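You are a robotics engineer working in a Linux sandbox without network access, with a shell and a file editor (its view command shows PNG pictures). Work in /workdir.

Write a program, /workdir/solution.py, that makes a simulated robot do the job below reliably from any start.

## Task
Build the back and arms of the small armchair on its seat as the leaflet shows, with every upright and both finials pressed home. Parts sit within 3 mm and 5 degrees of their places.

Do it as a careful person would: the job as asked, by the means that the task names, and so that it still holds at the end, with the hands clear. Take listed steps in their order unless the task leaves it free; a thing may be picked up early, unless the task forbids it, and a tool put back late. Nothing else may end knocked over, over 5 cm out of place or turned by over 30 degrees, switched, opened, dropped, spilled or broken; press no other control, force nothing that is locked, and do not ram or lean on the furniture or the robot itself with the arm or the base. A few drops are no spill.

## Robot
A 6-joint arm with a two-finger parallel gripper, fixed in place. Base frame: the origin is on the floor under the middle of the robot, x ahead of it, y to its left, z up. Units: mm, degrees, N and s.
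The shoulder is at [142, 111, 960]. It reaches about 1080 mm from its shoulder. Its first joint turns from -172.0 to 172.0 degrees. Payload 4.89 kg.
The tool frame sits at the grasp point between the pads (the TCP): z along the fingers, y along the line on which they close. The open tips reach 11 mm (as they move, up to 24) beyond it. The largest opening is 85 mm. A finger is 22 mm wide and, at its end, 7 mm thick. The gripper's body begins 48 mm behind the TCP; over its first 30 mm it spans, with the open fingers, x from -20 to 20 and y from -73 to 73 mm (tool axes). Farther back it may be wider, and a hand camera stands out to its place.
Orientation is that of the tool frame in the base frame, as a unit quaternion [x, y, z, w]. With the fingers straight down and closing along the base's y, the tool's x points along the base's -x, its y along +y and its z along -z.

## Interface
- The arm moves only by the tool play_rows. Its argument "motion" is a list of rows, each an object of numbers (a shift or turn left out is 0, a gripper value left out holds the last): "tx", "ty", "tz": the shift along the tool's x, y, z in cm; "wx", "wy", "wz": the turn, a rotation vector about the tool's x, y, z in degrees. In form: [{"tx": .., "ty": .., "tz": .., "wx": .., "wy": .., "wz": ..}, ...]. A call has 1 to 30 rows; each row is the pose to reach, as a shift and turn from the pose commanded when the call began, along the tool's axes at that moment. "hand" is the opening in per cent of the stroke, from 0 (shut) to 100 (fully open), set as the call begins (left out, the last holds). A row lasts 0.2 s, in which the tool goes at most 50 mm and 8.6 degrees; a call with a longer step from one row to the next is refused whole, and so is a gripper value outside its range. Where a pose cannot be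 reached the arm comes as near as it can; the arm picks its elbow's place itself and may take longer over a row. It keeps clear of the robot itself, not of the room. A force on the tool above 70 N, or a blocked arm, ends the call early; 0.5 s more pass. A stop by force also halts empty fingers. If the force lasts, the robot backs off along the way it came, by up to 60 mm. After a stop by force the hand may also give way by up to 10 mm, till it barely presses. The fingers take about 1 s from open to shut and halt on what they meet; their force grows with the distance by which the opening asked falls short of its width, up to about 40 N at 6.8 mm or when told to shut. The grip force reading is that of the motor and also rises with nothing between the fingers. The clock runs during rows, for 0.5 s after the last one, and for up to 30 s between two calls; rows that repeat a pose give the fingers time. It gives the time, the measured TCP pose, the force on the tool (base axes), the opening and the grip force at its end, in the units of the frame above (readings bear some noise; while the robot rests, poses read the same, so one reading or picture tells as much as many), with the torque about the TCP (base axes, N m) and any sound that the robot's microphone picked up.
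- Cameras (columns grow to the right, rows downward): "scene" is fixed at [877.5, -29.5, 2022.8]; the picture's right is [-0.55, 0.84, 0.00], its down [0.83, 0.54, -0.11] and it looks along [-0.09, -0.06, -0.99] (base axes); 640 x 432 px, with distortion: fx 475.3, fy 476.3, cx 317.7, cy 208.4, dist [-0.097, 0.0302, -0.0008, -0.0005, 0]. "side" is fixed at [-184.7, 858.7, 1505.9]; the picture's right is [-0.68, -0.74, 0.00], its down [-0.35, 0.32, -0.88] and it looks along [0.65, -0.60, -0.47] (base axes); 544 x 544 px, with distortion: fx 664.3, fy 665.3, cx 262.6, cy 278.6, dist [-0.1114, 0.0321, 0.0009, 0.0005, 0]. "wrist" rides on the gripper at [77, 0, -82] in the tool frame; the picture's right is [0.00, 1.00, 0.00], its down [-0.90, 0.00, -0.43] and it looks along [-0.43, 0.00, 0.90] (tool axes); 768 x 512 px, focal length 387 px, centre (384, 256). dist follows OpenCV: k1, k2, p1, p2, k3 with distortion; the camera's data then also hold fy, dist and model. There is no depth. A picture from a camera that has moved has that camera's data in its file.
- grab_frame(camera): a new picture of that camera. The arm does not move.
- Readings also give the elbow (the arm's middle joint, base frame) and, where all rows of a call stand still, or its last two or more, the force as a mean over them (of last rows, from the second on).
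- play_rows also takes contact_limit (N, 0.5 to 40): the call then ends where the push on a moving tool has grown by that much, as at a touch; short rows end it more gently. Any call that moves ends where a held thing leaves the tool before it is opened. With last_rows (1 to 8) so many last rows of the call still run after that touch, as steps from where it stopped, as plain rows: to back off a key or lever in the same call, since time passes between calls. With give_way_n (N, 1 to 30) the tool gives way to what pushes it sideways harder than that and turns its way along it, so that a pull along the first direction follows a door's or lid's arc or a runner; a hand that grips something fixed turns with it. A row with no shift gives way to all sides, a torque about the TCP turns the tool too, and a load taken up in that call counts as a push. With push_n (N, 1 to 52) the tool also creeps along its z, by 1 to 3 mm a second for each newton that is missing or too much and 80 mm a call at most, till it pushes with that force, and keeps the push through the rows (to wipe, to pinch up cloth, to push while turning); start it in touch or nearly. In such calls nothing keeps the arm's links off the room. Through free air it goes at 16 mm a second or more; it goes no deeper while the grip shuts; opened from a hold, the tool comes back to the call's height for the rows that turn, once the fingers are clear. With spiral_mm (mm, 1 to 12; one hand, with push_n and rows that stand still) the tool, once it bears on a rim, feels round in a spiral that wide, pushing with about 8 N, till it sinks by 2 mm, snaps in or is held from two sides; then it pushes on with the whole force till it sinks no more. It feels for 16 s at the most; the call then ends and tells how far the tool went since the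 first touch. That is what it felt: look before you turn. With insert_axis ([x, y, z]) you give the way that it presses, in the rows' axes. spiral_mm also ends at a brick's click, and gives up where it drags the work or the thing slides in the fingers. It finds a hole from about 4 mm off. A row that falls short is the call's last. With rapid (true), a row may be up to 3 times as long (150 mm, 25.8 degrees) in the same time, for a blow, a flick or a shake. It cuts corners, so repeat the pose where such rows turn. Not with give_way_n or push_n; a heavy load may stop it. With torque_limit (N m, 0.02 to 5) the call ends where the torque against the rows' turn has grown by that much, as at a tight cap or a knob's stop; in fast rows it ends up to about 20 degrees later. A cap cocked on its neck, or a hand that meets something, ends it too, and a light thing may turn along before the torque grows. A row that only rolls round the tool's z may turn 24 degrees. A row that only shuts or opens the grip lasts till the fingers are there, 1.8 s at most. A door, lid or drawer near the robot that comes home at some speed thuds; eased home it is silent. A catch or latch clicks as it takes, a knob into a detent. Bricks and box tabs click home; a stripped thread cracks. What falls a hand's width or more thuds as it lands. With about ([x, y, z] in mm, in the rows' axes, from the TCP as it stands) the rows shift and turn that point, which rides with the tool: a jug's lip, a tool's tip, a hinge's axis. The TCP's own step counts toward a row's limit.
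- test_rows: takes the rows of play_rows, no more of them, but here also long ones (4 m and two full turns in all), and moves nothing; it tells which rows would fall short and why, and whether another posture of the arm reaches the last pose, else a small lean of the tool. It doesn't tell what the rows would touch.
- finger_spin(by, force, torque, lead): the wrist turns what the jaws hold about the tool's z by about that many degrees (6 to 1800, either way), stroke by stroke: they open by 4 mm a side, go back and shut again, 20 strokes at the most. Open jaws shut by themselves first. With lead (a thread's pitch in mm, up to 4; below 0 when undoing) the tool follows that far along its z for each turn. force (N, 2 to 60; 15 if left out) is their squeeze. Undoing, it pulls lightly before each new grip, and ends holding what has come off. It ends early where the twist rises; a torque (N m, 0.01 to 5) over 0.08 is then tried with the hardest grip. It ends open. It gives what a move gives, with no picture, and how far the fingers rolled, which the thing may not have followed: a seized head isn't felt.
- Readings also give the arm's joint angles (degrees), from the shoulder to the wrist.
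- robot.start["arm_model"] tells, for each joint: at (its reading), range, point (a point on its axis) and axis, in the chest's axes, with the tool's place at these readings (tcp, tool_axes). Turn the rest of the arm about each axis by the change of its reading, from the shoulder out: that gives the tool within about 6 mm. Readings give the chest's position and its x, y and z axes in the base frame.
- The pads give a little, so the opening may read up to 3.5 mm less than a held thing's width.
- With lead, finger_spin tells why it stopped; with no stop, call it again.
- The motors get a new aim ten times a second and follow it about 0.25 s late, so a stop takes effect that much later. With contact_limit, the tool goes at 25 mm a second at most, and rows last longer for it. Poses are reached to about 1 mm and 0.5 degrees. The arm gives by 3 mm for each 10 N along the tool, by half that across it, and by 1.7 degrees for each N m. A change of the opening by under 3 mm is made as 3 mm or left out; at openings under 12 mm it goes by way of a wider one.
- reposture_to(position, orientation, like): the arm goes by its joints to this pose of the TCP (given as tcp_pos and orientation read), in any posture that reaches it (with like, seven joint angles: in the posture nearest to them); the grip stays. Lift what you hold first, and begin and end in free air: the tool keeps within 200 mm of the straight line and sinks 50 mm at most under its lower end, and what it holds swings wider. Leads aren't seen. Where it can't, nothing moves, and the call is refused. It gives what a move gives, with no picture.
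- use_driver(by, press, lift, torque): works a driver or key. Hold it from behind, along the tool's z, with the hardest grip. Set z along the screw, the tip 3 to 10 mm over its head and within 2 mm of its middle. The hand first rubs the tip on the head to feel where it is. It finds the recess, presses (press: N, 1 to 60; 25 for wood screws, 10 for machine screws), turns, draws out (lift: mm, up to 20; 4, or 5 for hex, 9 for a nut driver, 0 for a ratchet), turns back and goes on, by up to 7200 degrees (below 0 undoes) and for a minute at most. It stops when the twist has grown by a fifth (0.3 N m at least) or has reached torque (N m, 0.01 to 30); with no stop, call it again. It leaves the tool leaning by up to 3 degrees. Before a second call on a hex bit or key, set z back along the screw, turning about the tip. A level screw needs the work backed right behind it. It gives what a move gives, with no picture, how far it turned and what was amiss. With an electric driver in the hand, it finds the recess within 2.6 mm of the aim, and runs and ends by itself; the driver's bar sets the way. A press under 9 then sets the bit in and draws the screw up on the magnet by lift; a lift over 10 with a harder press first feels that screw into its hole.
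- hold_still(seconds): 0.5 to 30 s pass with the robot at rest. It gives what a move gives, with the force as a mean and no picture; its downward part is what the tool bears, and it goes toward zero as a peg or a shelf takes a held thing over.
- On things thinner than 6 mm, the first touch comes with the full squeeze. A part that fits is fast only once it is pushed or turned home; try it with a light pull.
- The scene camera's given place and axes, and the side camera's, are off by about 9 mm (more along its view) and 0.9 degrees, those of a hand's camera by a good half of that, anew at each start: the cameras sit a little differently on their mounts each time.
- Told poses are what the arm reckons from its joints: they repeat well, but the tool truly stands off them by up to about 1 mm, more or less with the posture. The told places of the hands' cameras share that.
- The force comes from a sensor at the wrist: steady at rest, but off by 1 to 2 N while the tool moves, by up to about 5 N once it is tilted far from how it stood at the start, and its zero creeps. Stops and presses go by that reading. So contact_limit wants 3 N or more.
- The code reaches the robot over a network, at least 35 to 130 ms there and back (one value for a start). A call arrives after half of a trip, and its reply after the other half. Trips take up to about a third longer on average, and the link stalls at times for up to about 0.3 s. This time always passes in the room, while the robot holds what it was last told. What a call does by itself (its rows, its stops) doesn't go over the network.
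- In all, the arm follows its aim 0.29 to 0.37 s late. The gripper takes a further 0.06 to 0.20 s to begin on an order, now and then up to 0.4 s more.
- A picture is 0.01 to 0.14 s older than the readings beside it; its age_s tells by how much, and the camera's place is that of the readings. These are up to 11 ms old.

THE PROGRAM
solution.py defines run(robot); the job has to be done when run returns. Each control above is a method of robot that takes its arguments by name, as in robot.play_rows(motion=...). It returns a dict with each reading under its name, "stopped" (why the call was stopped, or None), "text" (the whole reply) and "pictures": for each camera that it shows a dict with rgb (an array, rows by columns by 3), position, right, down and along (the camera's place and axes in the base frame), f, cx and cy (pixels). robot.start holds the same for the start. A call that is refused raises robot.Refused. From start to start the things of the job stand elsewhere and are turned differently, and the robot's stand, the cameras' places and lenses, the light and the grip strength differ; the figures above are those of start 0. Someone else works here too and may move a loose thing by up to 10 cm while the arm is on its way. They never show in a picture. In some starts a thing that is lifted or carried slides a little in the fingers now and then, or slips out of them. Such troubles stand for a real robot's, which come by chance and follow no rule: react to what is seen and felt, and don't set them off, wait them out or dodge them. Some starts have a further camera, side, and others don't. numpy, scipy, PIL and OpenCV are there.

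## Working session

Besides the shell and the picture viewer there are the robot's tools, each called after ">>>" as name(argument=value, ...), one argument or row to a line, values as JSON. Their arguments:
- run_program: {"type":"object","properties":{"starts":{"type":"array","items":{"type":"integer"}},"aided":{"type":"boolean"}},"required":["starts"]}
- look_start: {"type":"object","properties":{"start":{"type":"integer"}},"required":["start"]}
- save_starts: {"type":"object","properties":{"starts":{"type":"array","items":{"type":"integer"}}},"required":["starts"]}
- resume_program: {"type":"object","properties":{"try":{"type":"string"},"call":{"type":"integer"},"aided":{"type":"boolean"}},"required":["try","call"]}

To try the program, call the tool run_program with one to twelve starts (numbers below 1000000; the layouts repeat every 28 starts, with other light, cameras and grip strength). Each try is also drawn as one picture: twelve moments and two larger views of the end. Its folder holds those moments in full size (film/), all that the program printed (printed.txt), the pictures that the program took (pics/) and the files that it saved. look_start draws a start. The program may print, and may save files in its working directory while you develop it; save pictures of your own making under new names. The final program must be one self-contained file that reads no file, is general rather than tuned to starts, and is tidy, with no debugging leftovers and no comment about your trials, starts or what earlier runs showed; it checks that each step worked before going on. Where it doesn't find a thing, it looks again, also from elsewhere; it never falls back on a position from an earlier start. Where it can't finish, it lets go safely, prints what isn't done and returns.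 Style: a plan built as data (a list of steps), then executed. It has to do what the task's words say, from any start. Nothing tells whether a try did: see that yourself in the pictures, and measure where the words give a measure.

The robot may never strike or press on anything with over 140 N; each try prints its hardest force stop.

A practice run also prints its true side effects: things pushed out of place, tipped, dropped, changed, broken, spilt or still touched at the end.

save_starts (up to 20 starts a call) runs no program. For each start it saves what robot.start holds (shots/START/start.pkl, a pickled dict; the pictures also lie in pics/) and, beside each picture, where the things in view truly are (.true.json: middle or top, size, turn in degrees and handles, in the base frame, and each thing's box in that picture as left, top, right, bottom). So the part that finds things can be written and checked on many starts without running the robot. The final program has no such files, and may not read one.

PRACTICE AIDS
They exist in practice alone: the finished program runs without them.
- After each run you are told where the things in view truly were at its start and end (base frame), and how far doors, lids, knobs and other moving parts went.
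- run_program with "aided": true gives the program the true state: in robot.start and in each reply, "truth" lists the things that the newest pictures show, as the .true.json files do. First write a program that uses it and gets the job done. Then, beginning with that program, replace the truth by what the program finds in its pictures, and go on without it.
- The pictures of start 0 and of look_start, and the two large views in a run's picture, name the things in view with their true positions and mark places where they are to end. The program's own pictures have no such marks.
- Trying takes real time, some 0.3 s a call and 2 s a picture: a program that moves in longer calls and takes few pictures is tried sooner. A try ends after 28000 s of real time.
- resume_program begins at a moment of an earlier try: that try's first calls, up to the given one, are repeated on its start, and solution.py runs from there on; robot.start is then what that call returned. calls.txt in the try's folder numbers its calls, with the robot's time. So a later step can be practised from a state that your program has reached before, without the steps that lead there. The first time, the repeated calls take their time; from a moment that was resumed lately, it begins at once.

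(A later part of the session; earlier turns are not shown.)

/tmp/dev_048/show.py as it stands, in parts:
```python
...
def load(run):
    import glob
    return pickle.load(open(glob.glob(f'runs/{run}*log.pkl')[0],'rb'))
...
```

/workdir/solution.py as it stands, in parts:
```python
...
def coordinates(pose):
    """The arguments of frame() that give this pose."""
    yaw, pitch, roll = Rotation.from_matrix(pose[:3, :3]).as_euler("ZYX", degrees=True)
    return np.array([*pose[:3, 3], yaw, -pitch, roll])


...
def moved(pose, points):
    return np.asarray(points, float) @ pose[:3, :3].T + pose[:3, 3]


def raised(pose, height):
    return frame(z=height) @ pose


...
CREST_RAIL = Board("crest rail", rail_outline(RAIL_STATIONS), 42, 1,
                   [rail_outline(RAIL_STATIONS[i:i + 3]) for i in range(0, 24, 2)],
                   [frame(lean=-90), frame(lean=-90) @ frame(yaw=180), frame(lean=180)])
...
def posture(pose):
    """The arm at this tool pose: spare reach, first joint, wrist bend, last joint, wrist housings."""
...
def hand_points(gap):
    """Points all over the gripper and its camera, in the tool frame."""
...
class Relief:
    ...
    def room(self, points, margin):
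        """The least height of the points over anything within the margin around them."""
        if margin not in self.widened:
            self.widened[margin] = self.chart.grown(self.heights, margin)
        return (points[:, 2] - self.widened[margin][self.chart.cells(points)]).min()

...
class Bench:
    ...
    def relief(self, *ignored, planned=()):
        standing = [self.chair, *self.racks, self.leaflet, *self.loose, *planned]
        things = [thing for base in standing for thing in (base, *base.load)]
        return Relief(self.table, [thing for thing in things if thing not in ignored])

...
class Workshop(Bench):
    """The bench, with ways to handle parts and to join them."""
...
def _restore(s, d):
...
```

```bash
cd /workdir; sed -n 430,830p dev/p4_job.py; cat dev/tail.py
```

```text
        for _ in range(6):
            view = self.locate(thing)
            if thing.shape is not CREST_RAIL:
                return
            on_side = abs(thing.pose[2, 2]) < 0.7
            if on_side:
                ahead, across = bearing(thing.pose[:3, 3]), np.degrees(np.arctan2(*thing.pose[1::-1, 2]))
                yaw = ahead + wrapped(2 * (across - ahead)) / 2
                view = self.look_at(moved(thing.pose, CREST_RAIL.points), yaw, 35, 260)
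            thing.pose = turned_as_seen(view, thing.pose)
            if not thing.lying:
                return
            options = grips(CREST_RAIL, not on_side, True)
            rest = CREST_RAIL.flat if on_side else TIPPED
            if not (self.relocate(thing, options, self.free_spots(thing, rest))
                    or self.move_aside(thing, options, self.relief(thing))):
                self.drag(thing)
        raise Trouble("the crest rail can't be stood up")

    def fetch(self, step):
        """Takes a part of the step's kind; returns its pose at home, spun to suit the hand."""
        home, lift, spins = self.chair.place @ step.place, step.lift, isinstance(step.shape, Turning)
        stock = [part for parts in (self.loose, *(rack.load for rack in self.racks)) for part in parts
                 if part.shape is step.shape]
        part = min(stock, key=lambda part: (
            part.carrier is not None, norm(moved(part.place, part.shape.centre)[:2] - BASE_AXIS[:2])))
        for _ in range(5):
            self.find(part.carrier or part)
            relief, options = self.relief(part), grips(part.shape, False, part.lying)
            if choice := choose_grip(relief, options, part.place, home, lift, spins):
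                grip, source, home = choice
                self.take(part, grip, source)
                return home
            proper = usable(relief, options, home, lift, spins)
            if part.carrier or not proper:
                break
            if not self.move_aside(part, proper, relief):
                self.drag(part)
        raise Trouble(f"there is no room to take the {step.shape.name}")

    def viewpoint(self, step, home):
        """The tool pose for a look at the held part before it goes in: above its joint, or for a board short of it."""
        offset = frame(-45, 0, 10) if isinstance(step.shape, Board) else frame()
        return raised(home @ offset, step.lift) @ inverse(self.held.pose)

    def see_in_hand(self, felt=False):
        """Measures how the part sits in the fingers; returns the picture.

        A slide and a shift along the hand's heading look alike, so the shift is left free once the height is felt.
        """
        part, shape, pads = self.held, self.held.shape, self.pads
        view = self.look(None if shape is FINIAL else FINGER_ROW)
        firm, slipped, pitches = PLAY.get(shape, UPRIGHT_PLAY)

        def fit(slide, pitch):
            hinge = raised(pads, slide)
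            guess = part.place @ pads @ frame(lean=pitch) @ inverse(hinge)
            pose, share = fit_contour(view, shape, guess, slipped, 10, about=hinge)
            return share - abs(pitch) / 300, pose, hinge

        spread = np.multiply(firm, (6, 1, 1, 1, 2, 1) if felt else 1)
        pose, share = fit_contour(view, shape, part.place, spread, 10, about=pads)
        if share < 0.85:
            slides = np.arange(self.grip.hinge[2, 3], shape.height + 14, 7) - pads[2, 3]
            score, rough, hinge = max((fit(*guess) for guess in product(slides, pitches)), key=lambda fit: fit[0])
            if score > max(share, 0.45) + 0.1:
                pose, share = fit_contour(view, shape, rough, slipped, 5, about=hinge)
        if share > 0.45:
            part.pose = inverse(self.hand.place) @ pose
            if isinstance(shape, Board) or view.shows(view.project(moved(pose, HOLE_DEPTH * UP))):
                return view
        raise Trouble(f"the {shape.name} doesn't sit right in the fingers")

    @staticmethod
    def see_hole(view, shape, home):
        """How far the hole that an upright goes into shows from its place."""
        place = moved(home, (HOLE_DEPTH - CHAMFER) * UP)
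        pixel = hole_centre(view, view.brightness(), place, shape.radius(5), 4)
        return np.zeros(3) if pixel is None else view.on_level(pixel, place[2]) - place

    def find_post(self, place):
        """Where the top of a post is: it has some play in its hole."""
        best = (0, place)
        for turn, lean in ((0, 30), (35, 20), (-35, 40)):
            view = self.look_at(place[None], bearing(self.chair.place[:3, 3]) + turn, lean, 170)
            best = max(best, post_top(view, place, 2.2 * POKES), key=lambda fit: fit[0])
            if best[0] > 0.9:
                break
        if best[0] < 0.7:
            raise Trouble("a back post doesn't show in its place")
        return best[1]

    def note_touch(self, level):
        """Corrects the held part's height in the fingers, now that it is known to bear at this level."""
        part = self.held
        part.pose = inverse(self.hand.place) @ raised(part.place, level - part.place[2, 3])

    def hop(self, goal):
        """Moves the held turning a short way; returns whether it then sits in the fingers as before."""
        hand, part, gap = self.hand, self.held, self.hand.gap
        try:
            hand.glide(goal, **({"contact_limit": 8} if goal[2, 3] < hand.place[2, 3] - 3 else {}))
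        except Trouble:
            return False
        return abs(hand.gap - gap) < 1 and (part.shape is FINIAL or fit_contour(
            self.look(), part.shape, part.place, UPRIGHT_PLAY[0], 10, about=self.pads)[1] > 0.6)

    def carry(self, step, home):
        """Carries a turning to its viewpoint in short hops, as one that slides down drags its foot.

        Returns its pose at home, spun anew if it has slid.
        """
        hand, part = self.hand, self.held
        for attempt in range(6):
            self.see_in_hand()
            if attempt:
                home, room = roomiest(self.relief(), home, inverse(part.pose), self.grip.opening, step.lift, True)
                if not room:
                    break
            corners = self.way_to(self.viewpoint(step, home))
            if all(self.hop(stop) for leg in zip(corners, corners[1:]) for stop in between(*leg, 40, 15)):
                return home
            hand.set_gap(0)
            if hand.gap < 3 or not hand.lift(LIFT):
                break
        raise Trouble(f"the {part.shape.name} doesn't stay in the fingers")

    def touch_off(self, home):
        """Finds the height of the held upright's foot by a touch on the seat beside its hole."""
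        beside = raised(home @ frame(-18), HOLE_DEPTH)
        self.bring(raised(beside, 15))
        if self.hand.shift(-30 * UP, 1.2, limit=4):
            raise Trouble(f"the {self.held.shape.name} doesn't touch the seat")
        self.note_touch(beside[2, 3])

    def feel_down(self, level, depth, limit=5):
        """Lowers the held part until it bears; returns how far above the level it then is."""
        hand = self.hand
        for goal, pace in ((level + depth - 7, 1.2), (level - 6, 1.5)):
            way = goal - self.held.place[2, 3]
            if way < 0 and not hand.shift(way * UP, pace, limit):
                break
        if hand.gap < 3:
            raise Trouble(f"the {self.held.shape.name} has slipped out")
        return self.held.place[2, 3] - level

    def enter(self, step, home):
        """Feels the held part into its joint, as far as it goes without force."""
        hand, level = self.hand, home[2, 3]
        home = self.carry(step, home)
        for attempt in range(4):
            felt_slide = self.slide
            if attempt:
                hand.shift((level + step.lift - self.held.place[2, 3]) * UP, 3)
                hand.settle(self.viewpoint(step, home))
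            view = self.see_in_hand(felt=attempt > 0)
            if step.shape is FINIAL and self.slide > 5:
                raise Trouble("the finial has slid in the fingers")
            drift = abs(self.slide - felt_slide) if attempt else norm(self.pads - self.grip.hinge)
            if step.is_upright and drift > 2.5:
                self.touch_off(home)
                continue
            aim = frame(*self.see_hole(view, step.shape, home)) @ home if step.is_upright else home
            self.bring(raised(aim, step.depth + 8))
            hand.tare()
            for poke in POKES:
                if poke.any():
                    hand.shift(4 * UP, 2)
                    hand.shift((moved(aim, poke) - self.held.place[:3, 3]) * [1, 1, 0], 2)
                left = self.feel_down(level, step.depth)
                if step.slack <= left < step.depth - 1:  # on the chamfer, which guides it in
                    left = self.feel_down(level, step.depth, 9)
                if left < step.slack:
                    return
                if left > step.depth + 1.5:
                    self.note_touch(level + step.depth)
                if left > step.depth + 1.5 or left > step.depth - 9 and not attempt:
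                    break
        raise Trouble(f"the {step.shape.name} doesn't go into its place")

    def level_out(self, points):
        """Turns the held board level about the highest of these points, lest it wedge; returns that point's height."""
        self.see_in_hand()
        x, y, _, yaw, *_ = coordinates(self.held.place)
        height = moved(self.held.place, points)[:, 2].max()
        self.bring(frame(x, y, height + 1, yaw))
        return height

    def slip_over(self, step, home, tops):
        """Slips the held board's holes over the posts' tops, one after the other; returns the height it is then at."""
        span = tops[-1] - tops[0]
        slant = frame(yaw=np.degrees(np.arctan2(-span[0], span[1])), roll=2.5) if span.any() else frame(
            yaw=coordinates(home)[3])
        self.travel(self.viewpoint(step, home))
        self.see_in_hand()
        if self.slide > 5:
            raise Trouble(f"the {step.shape.name} has slid in the fingers")
        for poke in POKES:
            for top, hole in zip(tops, step.holes):
                self.bring(frame(*top + poke + 5 * UP) @ slant @ frame(*-hole))
                if not self.hand.shift(-(15 if top is tops[-1] else 10) * UP, 1.2, limit=5):
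                    break
            height = self.level_out(step.holes)
            if height < top[2] - 5:
                return height
        raise Trouble(f"the {step.shape.name} doesn't go over the posts")

    def lower(self, step, home, height):
        """Lowers the held board along the posts in stages and feels it onto the other uprights."""
        level, pokes = home[2, 3], cycle(POKES)
        poke = next(pokes)
        for _ in range(12):
            self.bring(frame(*poke[:2], height - level) @ home)
            free = self.hand.shift(-min(45, height - level + 6) * UP, 1.5, limit=5)
            height = self.level_out(step.shape.rim)
            if height - level < step.slack:
                return
            if not free:
                poke, height = next(pokes), height + 4
        raise Trouble(f"the {step.shape.name} doesn't go onto the uprights")

    def tamp(self, part):
        """Presses a part home from above with the shut fingers."""
        hand, top = self.hand, moved(part.place, part.shape.height * UP)
        tools = [backed(tool_pose(top, bearing(top), lean), tip_reach(0)) @ frame(y=3.5) for lean in (0, 10, 20, 30)]
        tool = next((tool for tool in tools if reachable(raised(tool, LIFT))), tools[-1])
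        hand.set_gap(0)
        self.travel(raised(tool, LIFT))
        if hand.shift(-(LIFT + 7) * UP, 1.5, limit=5):
            self.lose(part)
            raise Trouble(f"the {part.shape.name} has fallen from its place")
        was_home = hand.place[2, 3] < tool[2, 3] + 1
        snapped = hand.press(35, ROCKING)
        hand.shift(LIFT * UP, 8)
        if not (snapped or was_home):
            raise Trouble(f"the {part.shape.name} can't be pressed home")

    def fitted(self, step):
        return next((part for part in self.chair.load if part.pose is step.place), None)

    # ------------------------------------------------------------ the steps

    def lay_ready(self, _):
        """Moves the boards that the uprights would put out of reach."""
        uprights = [Thing(step.shape, self.chair.place @ step.place) for step in PLAN if step.is_upright]
        stock = [part for rack in self.racks for part in rack.load]
        for thing in (*self.racks, *self.loose):
            self.find(thing)
        for board in list(self.loose):
            step = next(step for step in PLAN if step.shape is board.shape)
            later = self.relief(board, *stock, planned=uprights)
            proper = usable(later, grips(board.shape), self.chair.place @ step.place, step.lift)
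            if not usable(later, proper, board.pose):
                self.move_aside(board, proper, later)

    def press_in(self, step):
        """Takes an upright or a finial and presses it home."""
        snapped = False
        if not self.fitted(step):
            self.enter(step, self.fetch(step))
            snapped = self.hand.press(30)
            self.let_go(step.place, self.chair)
        if not snapped:
            self.tamp(self.fitted(step))

    def thread(self, step):
        """Threads a board over the posts and lowers it onto the uprights."""
        home = self.chair.place @ step.place
        if self.fitted(step):
            view = self.look_at(moved(home, step.shape.points), bearing(home[:3, 3]), 25, 260)
        else:
            tops = [self.find_post(place) for place in moved(raised(home, step.depth), step.holes)]
            self.fetch(step)
            self.lower(step, home, self.slip_over(step, home, tops))
            self.let_go(step.place, self.chair)
            view = self.look()
        if fit_contour(view, step.shape, home, [2, 2, 0, 0, 0, 0.5], 8)[1] < 0.5:
            raise Trouble(f"the {step.shape.name} doesn't show in its place")

    # ------------------------------------------------------------ when a step fails

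    def set_back(self):
        """Puts the held part down on the table, where it can be taken anew."""
        hand, part, relief = self.hand, self.held, self.relief()
        lying = isinstance(part.shape, Turning) and (part.shape is not FINIAL or part.lying)
        rest = part.shape.flat if lying else part.rest
        start = hand.place
        if not hand.lift(max(40 - relief.room(moved(part.place, part.shape.points), 3), 1)):
            hand.glide(start)
            self.let_go(part.place)
            raise DeadEnd(f"the {part.shape.name} is stuck")
        for spot in self.free_spots(part, rest):
            tool = raised(spot @ raised(self.grip.pose, self.slide), 20)
            if relief.leeway([tool, raised(tool, LIFT), backed(tool, APPROACH)], hand_points(self.grip.opening)) > 9:
                return self.put_down(spot)
        raise Trouble(f"there is no room to put the {part.shape.name} down")

    def free_hand(self):
        """Leaves the hand empty and clear of everything."""
        hand = self.hand
        if hand.load:
            hand.set_gap(0)
            if hand.gap > 3:
                with suppress(Trouble):
                    self.see_in_hand()
                return self.set_back()
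            self.lose(self.held)
        if not self.relief().allows(hand.place, self.hand_with_load(), 3):
            hand.set_gap(hand.gap + 10)
            hand.glide(backed(hand.place, APPROACH), 20)

    def carry_out(self, step):
        for attempt in range(6):
            try:
                if attempt:
                    self.free_hand()
                    if step.action is not Workshop.survey:
                        self.take_stock([*self.racks, *self.loose])
                return step.action(self, step)
            except Trouble as trouble:
                reason = trouble
        raise DeadEnd(reason)

    def withdraw(self):
        """Ends with the hand empty and drawn back; a part that can't be put aside is lowered where it is."""
        with suppress(Trouble, DeadEnd):
            self.free_hand()
        try:
            if self.hand.load:
                self.hand.shift((self.table - self.hand.place[2, 3]) * UP, 3, limit=5)
                self.let_go(self.held.place)
            self.travel(min(PARKING, key=lambda pose: norm(pose - self.hand.place)))
        except Trouble as trouble:
            print(f"The arm isn't drawn back, as {trouble}.")


# ---------------------------------------------------------------- the plan

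@dataclass(frozen=True, eq=False)
class Step:
    """One step of the job.

    place: the part's pose on the seat; depth: the length of its way in; slack: how much of that may be left
    when it first bears; holes: where the posts pass through it.
    """
    name: str
    action: object
    shape: object = None
    place: np.ndarray = None
    depth: float = 0.0
    slack: float = 0.0
    holes: np.ndarray = None

    @property
    def is_upright(self):
        return self.depth == HOLE_DEPTH

    @property
    def lift(self):
        """How far above its place the part is brought in."""
        return self.depth + (HOVER if self.is_upright else 14 if isinstance(self.shape, Board) else 20)


def upright(shape, x, y):
    return Step(f"press in {shape.name}", Workshop.press_in, shape, frame(x, y, FOOT), HOLE_DEPTH, 12.7)


def board(shape, y, level, posts):
    holes = np.array([(0.0, post - y, 0) for post in posts])
    return Step(f"put on {shape.name}", Workshop.thread, shape, frame(0, y, level), POST_TOP - level, 6, holes)


def finial(y):
    return Step("press on finial", Workshop.press_in, FINIAL, frame(0, y, FINIAL_LEVEL), POST_TOP - FINIAL_LEVEL, 7)


PLAN = [
    Step("find the parts", Workshop.survey),
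    Step("lay the boards ready", Workshop.lay_ready),
    *(upright(LONG_SPINDLE, bow(y), y) for y in sorted(SPINDLE_ROW, key=abs)),
    *(upright(BACK_POST, 0, y) for y in SIDES),
    *(upright(SHORT_SPINDLE, -83, y) for y in SIDES),
    *(upright(ARM_STUMP, -166, y) for y in SIDES),
    *(board(CHAIR_ARM, y, ARM_LEVEL, [y]) for y in SIDES),
    board(CREST_RAIL, 0, RAIL_LEVEL, SIDES),
    *(finial(y) for y in SIDES),
]


def run(robot):
    shop, steps = Workshop(robot), list(PLAN)
    try:
        while steps:
            shop.carry_out(steps[0])
            steps.pop(0)
    except DeadEnd as reason:
        print(f"Stopped, as {reason}. Not done: {', '.join(step.name for step in steps)}.")
    shop.withdraw()


# ================================================================ development only
import warnings as _wn; _wn.simplefilter("ignore")
import pickle as _pk, time as _tm, traceback as _tb, inspect as _ins
np.set_printoptions(suppress=True, linewidth=220, precision=1)
_LOG, _S = [], {"truth": None, "n": 0, "calls": 0, "pics": 0, "time": 0}


def _say(*a):
    print(f"[{_S['calls']}]", *a)


def _callers():
    import sys
    f, out = sys._getframe(2), []
    while f and len(out) < 9:
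        if not f.f_code.co_name.startswith("<"):
            out.append(f.f_code.co_name)
        f = f.f_back
    return out


class _Spy:
    def __init__(self, robot):
        self.r, self.start = robot, robot.start
        self.Refused = robot.Refused

    def __getattr__(self, name):
        def call(**k):
            out = getattr(self.r, name)(**k)
            _S["calls"] += 1
            _S["time"] = out.get("time", _S["time"])
            if out.get("truth") is not None:
                _S["truth"] = out["truth"]
            if name == "play_rows":
                opts = {a: round(b, 1) if isinstance(b, float) else b for a, b in k.items() if a not in ("motion", "insert_axis")}
                who = _callers()
                held = _S["shop"].hand.load if "shop" in _S else []
                slid, _S["gap"] = held and abs(out["finger_gap"] - _S.get("gap", 0)) > 0.45, out["finger_gap"]
                if slid or set(who) & {"shift", "set_gap"} or out["stopped"] or out.get("heard") or "reach" in out["text"]:
                    _say("  ", "<".join(who[1:4]), opts or "", np.array(out["tcp_pos"]), "F", np.array(out.get("mean force", out["contact_force"])), "M%.2f" % norm(out["moment"][:2]), "gap", out["finger_gap"], out["finger_force"],
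                         (out["stopped"] or "").replace("the force on the tool changed by as much as was asked; the commanded pose now lies on the row's line, as far along as the tool got", "touch"), out.get("heard", ""), out["text"][:250] if "reach" in out["text"] or "spiral" in who else "")
            return out
        return call


def _things():
    t = _S["truth"]
    return t["things"] if isinstance(t, dict) else t or []


def _true(name, near):
    t = [x for x in _things() if name in x["name"]]
    if not t:
        return ""
    x = min(t, key=lambda x: norm(np.array(x["centre"]) - near))
    return f"true-fit {np.array(x['centre']) - near} yaw {x.get('yaw')} tilt {x.get('tilt')}"


_fit = fit_contour
_pending = []


def _mid(shape):
    return np.r_[(shape.points.max(0) + shape.points.min(0))[:2] / 2, shape.height / 2]


def _record(who, view, shape, pose, out, share):
    _say(f"fit#{len(_LOG)}", who, shape.name, "moved", difference(pose, out), f"share {share:.2f} yaw {coordinates(out)[3]:.1f}", _true(shape.name, moved(out, _mid(shape))))
    _LOG.append(dict(who=who, shape=shape.name, pose=pose, out=out, share=share, told=view.told, cam=view.pose, f=view.focus, c=view.centre, size=view.size, truth=_S["truth"],
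                     tool=_S["shop"].hand.place, jpg=cv2.imencode(".jpg", view.rgb.astype(np.uint8)[..., ::-1], [1, 95])[1]))


def fit_contour(view, shape, pose, *a, **k):
    out, share = _fit(view, shape, pose, *a, **k)
    who = _callers()[0]
    if who in ("locate", "see_in_hand", "fit", "post_top"):
        _pending.append((view, shape, out, share))
    elif who != "hop" or share <= 0.6:
        _record(who, view, shape, pose, out, share)
    return out, share


def _wrap(cls, name, thing_of):
    inner = getattr(cls, name)

    def outer(self, *a, **k):
        thing = thing_of(self, *a)
        before = thing.place
        _pending.clear()
        try:
            return inner(self, *a, **k)
        finally:
            own = [p for p in _pending if p[1] is thing.shape]
            if own:
                own = [p for p in own if p[0] is own[-1][0]]
                view, shape, out, share = min(own, key=lambda p: (round(norm(p[2] - thing.place), 1) > 0, -p[3]))
                _record(name + " " + " ".join(f"{p[3]:.2f}" for p in own[:2]), view, shape, before, out, share)
    setattr(cls, name, outer)


_wrap(Bench, "locate", lambda s, t, *a: t)
_wrap(Workshop, "see_in_hand", lambda s, *a: s.held)
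_joint = Workshop.see_hole


def _joint2(self, *a):
    out = _joint(*a)
    _say("joint", out[:2])
    return out


Workshop.see_hole = _joint2
_feel = Workshop.feel_down


def _feel2(self, *a):
    out = _feel(self, *a)
    _say(f"left {out:.1f}")
    return out


Workshop.feel_down = _feel2
_ptop = post_top


def post_top(view, place, guesses):
    _pending.clear()
    out = _ptop(view, place, guesses)
    _, shape, pose, share = max(_pending, key=lambda p: p[3])
    _record("post_top", view, shape, frame(*place - BACK_POST.height * UP), pose, share)
    return out


_hop = Workshop.hop


def _hop2(self, goal):
    out = _hop(self, goal)
    if not out:
        _say("HOPFAIL", self.hand.place[:3, 3], self.hand.gap)
    return out


Workshop.hop = _hop2
_lev = Workshop.level_out


def _lev2(self, points):
    out = _lev(self, points)
    _say(f"level {out - self.table - (ARM_LEVEL if self.held.shape is CHAIR_ARM else RAIL_LEVEL):.1f}")
    return out


Workshop.level_out = _lev2
_cal = calibrate


def calibrate(views, seat):
    m, s, e = _cal(views, seat)
    _say("calibrated", difference(np.eye(4), m).round(2).tolist(), coordinates(s).round(2).tolist(), round(e, 2))
    return m, s, e


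_find = Survey.find


def _find2(self, thing, *a, **k):
    pose, share = _find(self, thing, *a, **k)
    _say("find", thing.shape.name, coordinates(pose), f"{share:.2f}", _true(thing.shape.name, moved(pose, _mid(thing.shape))))
    return pose, share


Survey.find = _find2
_init = Workshop.__init__


def _init2(self, robot):
    _init(self, robot)
    _S["shop"] = self


Workshop.__init__ = _init2
_tinit = Trouble.__init__


def _tinit2(self, *a):
    _tinit(self, *a)
    _say("TROUBLE", *a, "in", "<".join(_callers()[:4]))


Trouble.__init__ = _tinit2
_run = run
_SHAPES = {s.name: s for s in (LONG_SPINDLE, BACK_POST, SHORT_SPINDLE, ARM_STUMP, FINIAL, CHAIR_ARM, CREST_RAIL, TALL_RACK, SHORT_RACK, SEAT, LEAFLET)}
_STATES = {}


def _dump(t):
    return (t.shape.name, t.pose.tolist(), [_dump(x) for x in t.load])


def _undump(d, carrier=None):
    t = Thing(_SHAPES[d[0]], np.eye(4))
    t.put(np.array(d[1]), carrier)
    for x in d[2]:
        _undump(x, t)
    return t


def _state(s):
    chart, top = s.table_top
    return dict(call=_S["calls"], mount=s.mount.tolist(), table=float(s.table), err=s.scene_error.tolist(), chair=_dump(s.chair), racks=[_dump(r) for r in s.racks],
                leaflet=_dump(s.leaflet), loose=[_dump(b) for b in s.loose], hull=cv2.convexHull(chart.points[top > 0][:, :2].astype(np.float32))[:, 0].tolist())


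def _restore(s, d):
    _S["calls"] = d["call"]
    s.mount, s.table, s.scene_error = np.array(d["mount"]), d["table"], np.array(d["err"])
    s.chair, s.leaflet = _undump(d["chair"]), _undump(d["leaflet"])
    s.racks, s.loose = [_undump(x) for x in d["racks"]], [_undump(x) for x in d["loose"]]
    chart = Chart(TABLE_AREA, 4.0, TABLE_HEIGHT)
    s.table_top = chart, np.zeros(chart.shape, np.float32)
    chart.paint(s.table_top[1], np.array(d["hull"]), 1)


_carry = Workshop.carry_out
_FROM, _UNTIL, _STATE = 0, 99, None


def _carry2(self, step):
    k = PLAN.index(step)
    if k < _FROM or k > _UNTIL:
        return
    if k == _FROM and _STATE:
        _restore(self, _STATE)
    if k:
        _STATES[k] = _state(self)
    _say(f"=== step {k} {step.name} t={_S['time']:.0f}")
    return _carry(self, step)


Workshop.carry_out = _carry2


def run(robot):
    t = _tm.time()
    try:
        _run(_Spy(robot))
    except Exception:
        print(_tb.format_exc())
    _pk.dump(_LOG, open("log.pkl", "wb"))
    _pk.dump(_STATES, open("states.pkl", "wb"))
    print(("." + " " * 700 + "\n") * 3, end="")
    print("calls", _S["calls"], "real", round(_tm.time() - t), "cpu", round(_tm.process_time()))


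_tas = turned_as_seen


def turned_as_seen(view, pose):
    out = _tas(view, pose)
    row = np.array(SPINDLE_ROW)
    eye = moved(inverse(pose), view.eye)
    h, w = view.sample(view.brightness() + 1, view.project([moved(pose, at_height(bowed(y, 0), 42 * (eye[2] > 0))) for y in (row, row + 19)]))
    _say("holes", (h / w).round(2).tolist(), "eye", eye, "TURNED" if out is not pose else "")
    return out
```

```bash
cd /workdir; ls runs | tail -15; cat dev/log.sh dev/st.sh dev/resume.sh; d=$(ls -d runs/049_*84*); echo $d; dev/log.sh $(basename $d) 850 900 | cut -c1-220 | head -60
```

```text
046_start5111
047_start5111
048_start5111
049_start100
049_start102
049_start104
049_start105
049_start106
049_start109
049_start110
049_start84
049_start87
049_start88
049_start91
049_start95
#!/bin/bash
# log.sh RUN FROMCALL TOCALL
awk -v a=$2 -v b=$3 'match($0,/^\[[0-9]+\]/){n=substr($0,2,RLENGTH-2)+0; if(n>=a&&n<=b) print}' /workdir/runs/$1/printed.txt | sed -E "s/contact_limit/lim/; s/stopped in row/row/; s/see_in_hand [0-9. ]*/inhand /; s/  +/ /g; s/\[ /[/g; s/ \]/]/g; s/<(press_in|thread|carry_out)//; s/[{}']//g" | cut -c1-${4:-170}
#!/bin/bash
# st.sh RUN STEP [width]
awk -v a=$2 '/=== step/{on=($4==a)} on' /workdir/runs/$1/printed.txt | sed -E "s/contact_limit/lim/; s/stopped in row/row/; s/see_in_hand [0-9. ]*/inhand /; s/  +/ /g; s/\[ /[/g; s/ \]/]/g; s/<(press_in|thread|carry_out)//; s/[{}']//g" | cut -c1-${3:-150}
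#!/bin/bash
# resume.sh RUN STEP [UNTIL] [extras]
cd /workdir
python - $1 $2 ${3:-99} <<'Q'
import sys,glob,pickle
f=glob.glob(f'runs/{sys.argv[1]}/states.pkl')[0]; k=int(sys.argv[2]); d=pickle.load(open(f,'rb'))[k]
open('dev/res.py','w').write(f'\n_FROM, _UNTIL, _STATE = {k}, {sys.argv[3]}, {d!r}\n'); print(f, 'call', d['call'])
Q
shift; shift; shift
dev/build.sh tail res "$@"
runs/049_start84
[850] fit#74 thread chair arm moved [-0.4 1.3 0. 0. 0. 0.4] share 0.96 yaw 0.7 true-fit [1.6 -1.1 -0.4] yaw -90.0 tilt 0
[850] === step 15 put on crest rail t=1475
[852] fit#75 post_top back post moved [-1. -0.5 0. 0. 0. 0.] share 1.00 yaw 0.0 true-fit [2. -0.4 0.1] yaw -116.0 tilt 0
[854] fit#76 post_top back post moved [-1.5 0.4 0. 0. 0. 0.] share 1.00 yaw 0.0 true-fit [2.6 -1.3 0.1] yaw -139.0 tilt 0
[856] fit#77 locate 1.00 0.21 crest rail moved [-5.6 -5.6 0.4 0. 0. 0.3] share 1.00 yaw -115.7 true-fit [1. -0.1 -0.4] yaw 154.0 tilt 0
[856] holes [0.9800000190734863, 1.0399999618530273, 1.0499999523162842, 1.0299999713897705, 0.8799999952316284] eye [170.7 -45.5 299.6] 
[857] set_gap<take<relocate hand: 37.6 [744.9 374.5 992.8] F [-0.2 -1.5 1.5] M0.09 gap 32.1 0.1 
[860] fit#78 confirm crest rail moved [0.2 1.1 0. 0. 0. -0.] share 1.00 yaw -115.7 true-fit [0.1 0.5 -0.4] yaw 154.0 tilt 0
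[865] set_gap<take<relocate hand: 0.0 [780.2 410.4 775.8] F [-0.8 -1.5 1.1] M0.19 gap 20.8 42.1 
[866] shift<lift<take lim: 6 [779.9 410.3 820.6] F [-1.5 -0.9 -1.5] M0.27 gap 20.8 41.6 
[873] shift<put_down<relocate lim: 6 [753.2 452.1 780.4] F [-1.1 -1.3 -0.3] M0.26 gap 20.8 41.3 
[874] shift<put_down<relocate lim: 6 [753.4 452.2 776.2] F [-0.9 -0.5 0.9] M0.20 gap 20.8 41.9 row 7: touch 
[875] set_gap<let_go<put_down hand: 37.6 [753.3 452.2 776.2] F [-1.1 -0.7 0.9] M0.23 gap 32.4 0.1 
[878] fit#79 locate 1.00 0.16 crest rail moved [0.9 -0.9 0. 0. 0. 0.6] share 1.00 yaw 122.8 true-fit [0.5 -0.9 -0.4] yaw 32.0 tilt 0
[878] holes [1.0199999809265137, 1.059999942779541, 0.9599999785423279, 0.9599999785423279, 0.8399999737739563] eye [161.8 56.5 300.3] 
[879] set_gap<take<fetch hand: 37.6 [708.6 470.3 993.4] F [-0.5 -1.7 0.4] M0.25 gap 32.4 0.0 
[882] fit#80 confirm crest rail moved [0. 0.2 0. 0. 0. 0.] share 0.99 yaw 122.8 true-fit [0.7 -0.9 -0.4] yaw 32.0 tilt 0
[886] set_gap<take<fetch hand: 0.0 [726.3 433.5 777.9] F [-1.1 -1.4 2.3] M0.12 gap 21.6 41.8 
[887] shift<lift<take lim: 6 [726.3 433.9 822.4] F [-0.2 -0.9 -0.8] M0.08 gap 21.6 41.7 
[887] TROUBLE there is no free way for the hand in way_to<travel<slip_over
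[888] set_gap<free_hand hand: 0.0 [726.3 433.9 822.4] F [-0.2 -0.9 -0.8] M0.04 gap 21.6 41.1 
[889] fit#81 inhand crest rail moved [0.7 -0.2 0.1 -0.2 0. 0.3] share 1.00 yaw 122.7 true-fit [0.8 -0.4 -0.1] yaw 32.0 tilt 0
[890] shift<lift<set_back lim: 6 [726.5 434.1 824.1] F [-0.5 -1.4 -0.6] M0.12 gap 21.6 41.6 
[890] TROUBLE there is no free way for the hand in way_to<travel<put_down<set_back
[891] set_gap<free_hand hand: 0.0 [726.5 434.1 824.1] F [-0.6 -1.5 -0.6] M0.08 gap 21.6 42.3 
[892] fit#82 inhand crest rail moved [-0.1 -0.1 0.2 -0.4 -0. -0.1] share 1.00 yaw 122.6 true-fit [0.5 -0.4 -1.] yaw 32.0 tilt 0
[893] shift<lift<set_back lim: 6 [726.5 433.9 824.6] F [-0.4 -1.5 -0.6] M0.08 gap 21.6 41.7 
[893] TROUBLE there is no free way for the hand in way_to<travel<put_down<set_back
[894] set_gap<free_hand hand: 0.0 [726.5 433.9 824.5] F [-0.3 -1.4 -0.6] M0.09 gap 21.6 41.1 
[895] fit#83 inhand crest rail moved [0.2 -0. 0.1 -0.1 0. 0.1] share 1.00 yaw 122.7 true-fit [0.6 -0.4 -0.5] yaw 32.0 tilt 0
[896] shift<lift<set_back lim: 6 [726.8 434. 825.6] F [-0.6 -1.1 -0.5] M0.04 gap 21.6 41.8 
[896] TROUBLE there is no free way for the hand in way_to<travel<put_down<set_back
[897] set_gap<free_hand hand: 0.0 [726.8 434. 825.5] F [-0.7 -1. -0.5] M0.03 gap 21.6 41.4 
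[898] fit#84 inhand crest rail moved [-0. 0. -0. 0. 0. -0.] share 0.98 yaw 122.6 true-fit [0.3 -0.5 -0.5] yaw 32.0 tilt 0
[899] shift<lift<set_back lim: 6 [726.1 433.6 826.4] F [-1.1 -1.1 -0.3] M0.04 gap 21.6 42.2 
[899] TROUBLE there is no free way for the hand in way_to<travel<put_down<set_back
[900] set_gap<free_hand hand: 0.0 [726.1 433.6 826.4] F [-1. -1. -0.3] M0.09 gap 21.6 41.6 
```

```bash
cd /workdir; cat dev/base.py; cat > /tmp/t84.py <<'E'
import sys,pickle; sys.path.insert(0,'/workdir'); sys.path.insert(0,'/workdir/dev')
import numpy as np
import solution as S
L=pickle.load(open('/workdir/runs/049_start84/log.pkl','rb'))
for i in (80,81,82):
    t=L[i]['tool']; print(i,L[i]['who'],S.coordinates(t@S.FINGERS_DOWN), S.posture(t)[:4])
st=pickle.load(open('/workdir/runs/049_start84/states.pkl','rb'))[15]
class R: start={'tcp_pos':[0,0,0]}
shop=S.Workshop(R); S._restore(shop,st)
rail=[p for p in shop.loose if p.shape is S.CREST_RAIL][0]; shop.loose.remove(rail)
rel=shop.relief()
t=L[81]['tool']; 
pts=np.vstack([S.hand_points(22), S.moved(np.linalg.inv(t)@L[81]['out'], S.CREST_RAIL.points)])
for h in (0,10,30,60,100,150,200):
    p=S.raised(t,h); print(h,S.posture(p)[:4], rel.room(S.posture(p)[4],70), rel.room(S.moved(p,S.hand_points(22)),2), rel.room(S.moved(p,pts),2))
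E
python /tmp/t84.py
```

```text
import pickle
import numpy as np, cv2
from scipy.spatial.transform import Rotation as Rot

DOWN = np.array([[-1., 0, 0], [0, 1, 0], [0, 0, -1]])

def rz(deg):
    return Rot.from_euler('z', deg, degrees=True).as_matrix()

def tool(yaw, pitch=0.0):
    """pitch>0: fingers lean toward the heading."""
    return rz(yaw) @ Rot.from_euler('y', -pitch, degrees=True).as_matrix() @ DOWN

class Cam:
    def __init__(s, p):
        s.p = np.array(p['position'], float)
        s.R = np.array([p['right'], p['down'], p['along']], float)
        s.K = np.array([[p['f'], 0, p['cx']], [0, p.get('fy', p['f']), p['cy']], [0, 0, 1.]])
        s.dist = np.array(p.get('dist', np.zeros(5)), float)
        s.rgb = p.get('rgb')
    def project(s, P):
        q = (np.asarray(P, float) - s.p) @ s.R.T
        x, y = q[..., 0] / q[..., 2], q[..., 1] / q[..., 2]
        k1, k2, p1, p2, k3 = s.dist
        r2 = x * x + y * y
        g = 1 + r2 * (k1 + r2 * (k2 + r2 * k3))
        xd = x * g + 2 * p1 * x * y + p2 * (r2 + 2 * x * x)
        yd = y * g + p1 * (r2 + 2 * y * y) + 2 * p2 * x * y
        return np.stack([s.K[0, 0] * xd + s.K[0, 2], s.K[1, 1] * yd + s.K[1, 2]], -1)
    def rays(s, uv):
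        uv = np.asarray(uv, float)
        n = cv2.undistortPoints(uv.reshape(-1, 1, 2), s.K, s.dist).reshape(-1, 2)
        d = np.c_[n, np.ones(len(n))] @ s.R
        return (d / np.linalg.norm(d, axis=1)[:, None]).reshape(uv.shape[:-1] + (3,))
    def on_plane(s, uv, z):
        d = s.rays(uv)
        return s.p + d * ((z - s.p[2]) / d[..., 2:3])

def triangulate(obs):
    A = np.zeros((3, 3)); b = np.zeros(3)
    for c, uv in obs:
        d = c.rays(uv); M = np.eye(3) - np.outer(d, d)
        A += M; b += M @ c.p
    return np.linalg.solve(A, b)

class Arm:
    def __init__(s, robot):
        s.robot = robot; s.last = robot.start; s.n = 0; s.log = []
        s.sync()
    def pose(s):
        return np.array(s.last['tcp_pos'], float), Rot.from_quat(s.last['orientation']).as_matrix()
    def sync(s):
        s.p, s.R = s.pose()
    def rows(s, poses, hand=None):
        out = []
        for p, R in poses:
            t = s.R.T @ (p - s.p) / 10
            w = Rot.from_matrix(s.R.T @ R).as_rotvec(degrees=True)
            r = dict(zip(('tx', 'ty', 'tz', 'wx', 'wy', 'wz'), map(float, (*t, *w))))
            out.append(r)
        return out
    def play(s, poses, hand=None, **kw):
        if hand is not None: kw['hand'] = float(hand)
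        r = s.robot.play_rows(motion=s.rows(poses), **kw)
        s.last = r
        s.p, s.R = np.array(poses[-1][0], float), poses[-1][1]
        if r['stopped'] or kw.get('push_n') or kw.get('give_way_n'): s.sync()
        return r
    def move(s, p, R=None, step=40, turn=8, hand=None, settle=0, **kw):
        p = np.array(p, float); R = s.R if R is None else R
        p0, R0 = s.p, s.R
        w = Rot.from_matrix(R0.T @ R).as_rotvec()
        n = max(1, int(np.ceil(max(np.linalg.norm(p - p0) / step, np.degrees(np.linalg.norm(w)) / turn))))
        poses = [(p0 + (p - p0) * k / n, R0 @ Rot.from_rotvec(w * k / n).as_matrix()) for k in range(1, n + 1)]
        poses += [poses[-1]] * settle
        for i in range(0, len(poses), 30):
            r = s.play(poses[i:i + 30], hand, **kw)
            if r['stopped']: break
        return r
    def snap(s, name, cam='wrist'):
        r = s.robot.grab_frame(camera=cam)
        s.log.append((name, r))
        return r
    def dump(s, f='log.pkl'):
        pickle.dump(s.log, open(f, 'wb'))

CAM = np.array([77., 0, -82])

def joints(p, R):
    """(spare reach in mm, q1, q5-ish, q7)"""
    z = R[:, 2]
    W = np.asarray(p, float) - 241.7 * z - [60, 0, 960]
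    q1 = np.arctan2(W[1], W[0]) - np.arcsin(134 / np.hypot(W[0], W[1]))
    lat = np.array([-np.sin(q1), np.cos(q1), 0])
    out = np.cross(z, lat); out /= np.linalg.norm(out)
    J = W - 99.7 * out - 134 * lat
    q7 = np.degrees(np.arctan2(-out @ R[:, 1], -out @ R[:, 0]))
    return 817.2 - np.linalg.norm(J), np.degrees(q1), np.degrees(np.arccos(lat @ z)), -q7

def view(T, d, yaw, pitch, off=13.0):
    """tool pose whose camera sees T at distance d, `off` degrees from the tool's z"""
    R = tool(yaw, pitch)
    v = R @ np.array([-np.sin(np.radians(off)), 0, np.cos(np.radians(off))])
    return np.asarray(T, float) - d * v - R @ CAM, R
80 confirm [ 696.4  409.8  842.8 -140.7  -29.6    0.4] (np.float64(278.9802646799011), np.float64(19.584975408710452), np.float64(80.77028427147118), np.float64(162.75978045670024))
81 see_in_hand 1.00 [ 726.3  433.9  822.4 -141.2  -30.     0.4] (np.float64(242.4390027276071), np.float64(20.725691030324622), np.float64(81.42926780678741), np.float64(164.22554066400605))
82 see_in_hand 1.00 [ 726.5  434.1  824.1 -141.2  -30.     0.4] (np.float64(242.0844720017443), np.float64(20.735759914530014), np.float64(81.43412697701562), np.float64(164.23445898249724))
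0 (np.float64(242.4390027276071), np.float64(20.725691030324622), np.float64(81.42926780678741), np.float64(164.22554066400605)) 207.6155269116157 56.33545481116016 44.241300585709496
10 (np.float64(241.9411768132942), np.float64(20.725691030324622), np.float64(81.42926780678741), np.float64(164.22554066400605)) 217.6155269116157 66.33545481116016 54.241300585709496
30 (np.float64(240.4262655988016), np.float64(20.725691030324622), np.float64(81.42926780678741), np.float64(164.22554066400605)) 237.6155269116157 86.33545481116016 74.2413005857095
60 (np.float64(236.8670817682895), np.float64(20.725691030324622), np.float64(81.42926780678741), np.float64(164.22554066400605)) 267.6155269116157 116.33545481116016 104.2413005857095
100 (np.float64(229.76627739121636), np.float64(20.725691030324622), np.float64(81.42926780678741), np.float64(164.22554066400605)) 307.6155269116157 156.33545481116016 144.2413005857095
150 (np.float64(217.24588566635794), np.float64(20.725691030324622), np.float64(81.42926780678741), np.float64(164.22554066400605)) 357.6155269116157 206.33545481116016 194.2413005857095
200 (np.float64(200.91027410669074), np.float64(20.725691030324622), np.float64(81.42926780678741), np.float64(164.22554066400605)) 407.6155269116157 256.33545481116016 244.2413005857095
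```

```bash
cd /workdir; python - <<'E'
import pickle,glob
f=sorted(glob.glob('shots/*/start.pkl'))[0]
s=pickle.load(open(f,'rb'))
print(s['arm_model'])
E
dev/log.sh 049_start106 813 880 200 | head -70
```

```text
{'at': [-36.79, 10.87, 0.0, 95.69, 106.57, 90.01, -36.75], 'range': [[-170.0, 170.0], [-95.0, 112.0], [0.0, 0.0], [2.0, 164.0], [-66.0, 273.0], [-170.0, 170.0], [-175.0, 175.0]], 'point': [[60.0, 0.0, 0.0], [142.6, 110.5, 0.0], [142.6, 110.5, 0.0], [128.4, -42.4, 417.4], [429.3, -267.4, 305.6], [505.4, -165.7, 305.6], [585.5, -225.6, 205.7]], 'axis': [[0.0, 0.0, 1.0], [0.5989, 0.8008, 0.0], [0.0, 0.0, 0.0], [0.5989, 0.8008, 0.0], [-0.5989, -0.8008, 0.0], [-0.8008, 0.5989, -0.0002], [0.0001, -0.0002, -1.0]], 'slides': [False, False, False, False, False, False, False], 'tcp': [585.5, -225.7, 63.6], 'tool_axes': [[-1.0, 0.0007, -0.0001], [0.0007, 1.0, -0.0002], [0.0001, -0.0002, -1.0]]}
[813] === step 13 put on chair arm t=1463
[819] fit#59 post_top back post moved [-1.5 0.2 0. 0. 0. 0.] share 1.00 yaw 0.0 true-fit [1.6 0.8 0.9] yaw -114.0 tilt 0
[821] fit#60 locate 0.99 0.54 chair arm moved [0.3 0.9 0. 0. 0. -0.] share 0.99 yaw -95.4 true-fit [0.2 0.4 0.4] yaw 174.0 tilt 0
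[822] set_gap<take<fetch hand: 58.8 [615.7 -394. 980.2] F [0.7 -0. -1.3] M0.07 gap 50.2 0.1 
[824] fit#61 confirm chair arm moved [-0.1 -0.3 0. 0. 0. -0.] share 1.00 yaw -95.4 true-fit [0.5 0.3 0.4] yaw 174.0 tilt 0
[827] set_gap<take<fetch hand: 0.0 [681.2 -430.2 764.] F [0.1 0.1 -0.8] M0.11 gap 34.6 29.1 
[828] shift<lift<take lim: 6 [681.2 -429.9 808.9] F [-0.6 -0.1 -1.2] M0.11 gap 34.6 28.6 
[834] fit#62 inhand chair arm moved [-0.7 0.4 -6.7 -0.1 -1.2 0.7] share 0.67 yaw 1.2 true-fit [-78.2 -0.4 8.3] yaw -89.0 tilt 1
[834] TROUBLE the chair arm has slid in the fingers in slip_over<carry_out<_carry2
[835] set_gap<free_hand hand: 0.0 [752.9 -221.1 1064.7] F [-0.5 -0.2 -1.1] M0.14 gap 34.6 28.7 
[836] fit#63 inhand chair arm moved [-0.4 0.4 -0.2 0. 0.1 0.1] share 0.66 yaw 1.3 true-fit [-77.8 -0.5 8.4] yaw -89.0 tilt 1
[837] shift<lift<set_back lim: 6 [753.1 -220.9 1065.4] F [-0.5 0.2 -1.2] M0.14 gap 34.6 29.3 
[843] shift<put_down<set_back lim: 6 [680.7 -390.5 779.5] F [-0.6 -0.3 -0.3] M0.11 gap 33.8 28.9 
[844] shift<put_down<set_back lim: 6 [680.7 -390.9 769.7] F [-0.3 0.2 -0.1] M0.09 gap 33.8 28.7 row 10: touch 
[845] set_gap<let_go<put_down hand: 58.8 [680.7 -390.9 769.7] F [-0.5 0.4 -0.4] M0.11 gap 50.5 0.0 
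[849] find tall rack [788. 164. 740. 0. -0. 0.] 0.96 
[849] find short rack [867.9 -344.1 740. 6. -0. 0.] 0.94 
[849] find chair arm [965.9 -458.3 740. -4. -0. 0.] 0.88 true-fit [-4. 2.1 0.] yaw -94.0 tilt 0
[849] find crest rail [929.3 307.7 740. -78. -0. 0.] 0.81 true-fit [-8. -3.9 0.] yaw -167.0 tilt 0
[849] find chair arm [681.7 -409.9 740. -94. -0. 0.] 0.78 true-fit [-3.9 -2. 12.] yaw 176.0 tilt 13
[852] fit#64 post_top back post moved [-1.6 -0.1 0. 0. 0. 0.] share 1.00 yaw 0.0 true-fit [1.7 1. 0.9] yaw -114.0 tilt 0
[854] fit#65 locate 0.65 0.53 chair arm moved [1.5 0.7 -0.4 0. 0. -1.1] share 0.65 yaw -95.1 true-fit [-6.2 -0.2 12.4] yaw 176.0 tilt 13
[855] set_gap<take<fetch hand: 58.8 [618.5 -283.9 980.3] F [0.5 -0.1 -0.5] M0.04 gap 50.5 0.0 
[857] fit#66 confirm chair arm moved [0.3 -0.2 0. 0. 0. -0.] share 0.01 yaw -95.1 true-fit [-6. 0. 12.4] yaw 176.0 tilt 13
[857] TROUBLE the chair arm isnt where it was in confirm<take<fetch
[860] find tall rack [788. 164. 740. 0. -0. 0.] 0.96 
[860] find short rack [867.9 -344.1 740. 6. -0. 0.] 0.94 
[860] find chair arm [965.9 -458.3 740. -4. -0. 0.] 0.88 true-fit [-4. 2.1 0.] yaw -94.0 tilt 0
[860] find crest rail [929.3 307.7 740. -78. -0. 0.] 0.81 true-fit [-8. -3.9 0.] yaw -167.0 tilt 0
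[860] find chair arm [681.7 -409.9 740. -94. -0. 0.] 0.78 true-fit [-3.9 -2. 12.] yaw 176.0 tilt 13
[863] fit#67 post_top back post moved [-1.5 0.2 0. 0. 0. 0.] share 0.96 yaw 0.0 true-fit [1.6 0.7 0.9] yaw -114.0 tilt 0
[865] fit#68 locate 0.65 0.53 chair arm moved [1.4 0.6 -0.4 0. 0. -1.1] share 0.65 yaw -95.1 true-fit [-6.2 -0.4 12.4] yaw 176.0 tilt 13
[866] set_gap<take<fetch hand: 58.8 [618.1 -284.6 980.6] F [1.2 0.2 -1.1] M0.11 gap 50.5 0.1 
[868] fit#69 confirm chair arm moved [0.2 -0.1 0. 0. 0. 0.] share 0.02 yaw -95.1 true-fit [-6.1 -0.2 12.4] yaw 176.0 tilt 13
[868] TROUBLE the chair arm isnt where it was in confirm<take<fetch
[871] find tall rack [788. 164. 740. 180. -0. 0.] 0.96 
[871] find short rack [867.9 -344.1 740. 6. -0. 0.] 0.94 
[871] find chair arm [965.9 -458.3 740. -4. -0. 0.] 0.88 true-fit [-4. 2.1 0.] yaw -94.0 tilt 0
[871] find crest rail [929.3 307.7 740. -78. -0. 0.] 0.81 true-fit [-8. -3.9 0.] yaw -167.0 tilt 0
[871] find chair arm [681.7 -409.9 740. -94. -0. 0.] 0.78 true-fit [-3.9 -2. 12.] yaw 176.0 tilt 13
[874] fit#70 post_top back post moved [-1.4 -0. 0. 0. 0. 0.] share 0.96 yaw 0.0 true-fit [1.6 1. 0.9] yaw -114.0 tilt 0
[876] fit#71 locate 0.69 0.54 chair arm moved [2.9 0.6 -0.4 0. 0. -1.1] share 0.69 yaw -95.1 true-fit [-6. 1.1 12.4] yaw 176.0 tilt 13
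[877] set_gap<take<fetch hand: 58.8 [619. -285.8 978.8] F [0.7 0.1 -0.9] M0.05 gap 50.5 0.1 
[879] fit#72 confirm chair arm moved [-0.2 0. 0. 0. 0. -0.] share 0.01 yaw -95.1 true-fit [-6. 0.9 12.4] yaw 176.0 tilt 13
[879] TROUBLE the chair arm isnt where it was in confirm<take<fetch
```

```bash
cd /workdir; cat dev/multi.py; python dev/multi.py 049_start106:60 049_start106:61 049_start106:62 049_start106:65; sed -n '822,830p' runs/049_start106/calls.txt | cut -c1-260; ls runs/049_start106
```

```text
"""multi.py [cX0,Y0,X1,Y1,ZOOM] RUN:i RUN:i ..."""
import sys; a=sys.argv[1:]; __name__='x'; exec(open('dev/show.py').read())
crop,zoom=None,1
if a[0].startswith('c'): *crop,zoom=map(int,a[0][1:].split(',')); a=a[1:]
sheet([tile(load(x.split(':')[0]+'/')[int(x.split(':')[1])],crop,zoom) for x in a],3 if not crop else max(1,1800//((crop[2]-crop[0])*zoom)))
822 1482.9 s play_rows
823 1488.3 s play_rows
824 1488.5 s grab_frame
825 1493.1 s play_rows
826 1494.7 s play_rows
827 1497.2 s play_rows
828 1501.8 s play_rows
829 1503.6 s play_rows
830 1505.1 s play_rows
calls.txt
film
film.png
log.pkl
pics
printed.txt
solution.py
states.pkl
```

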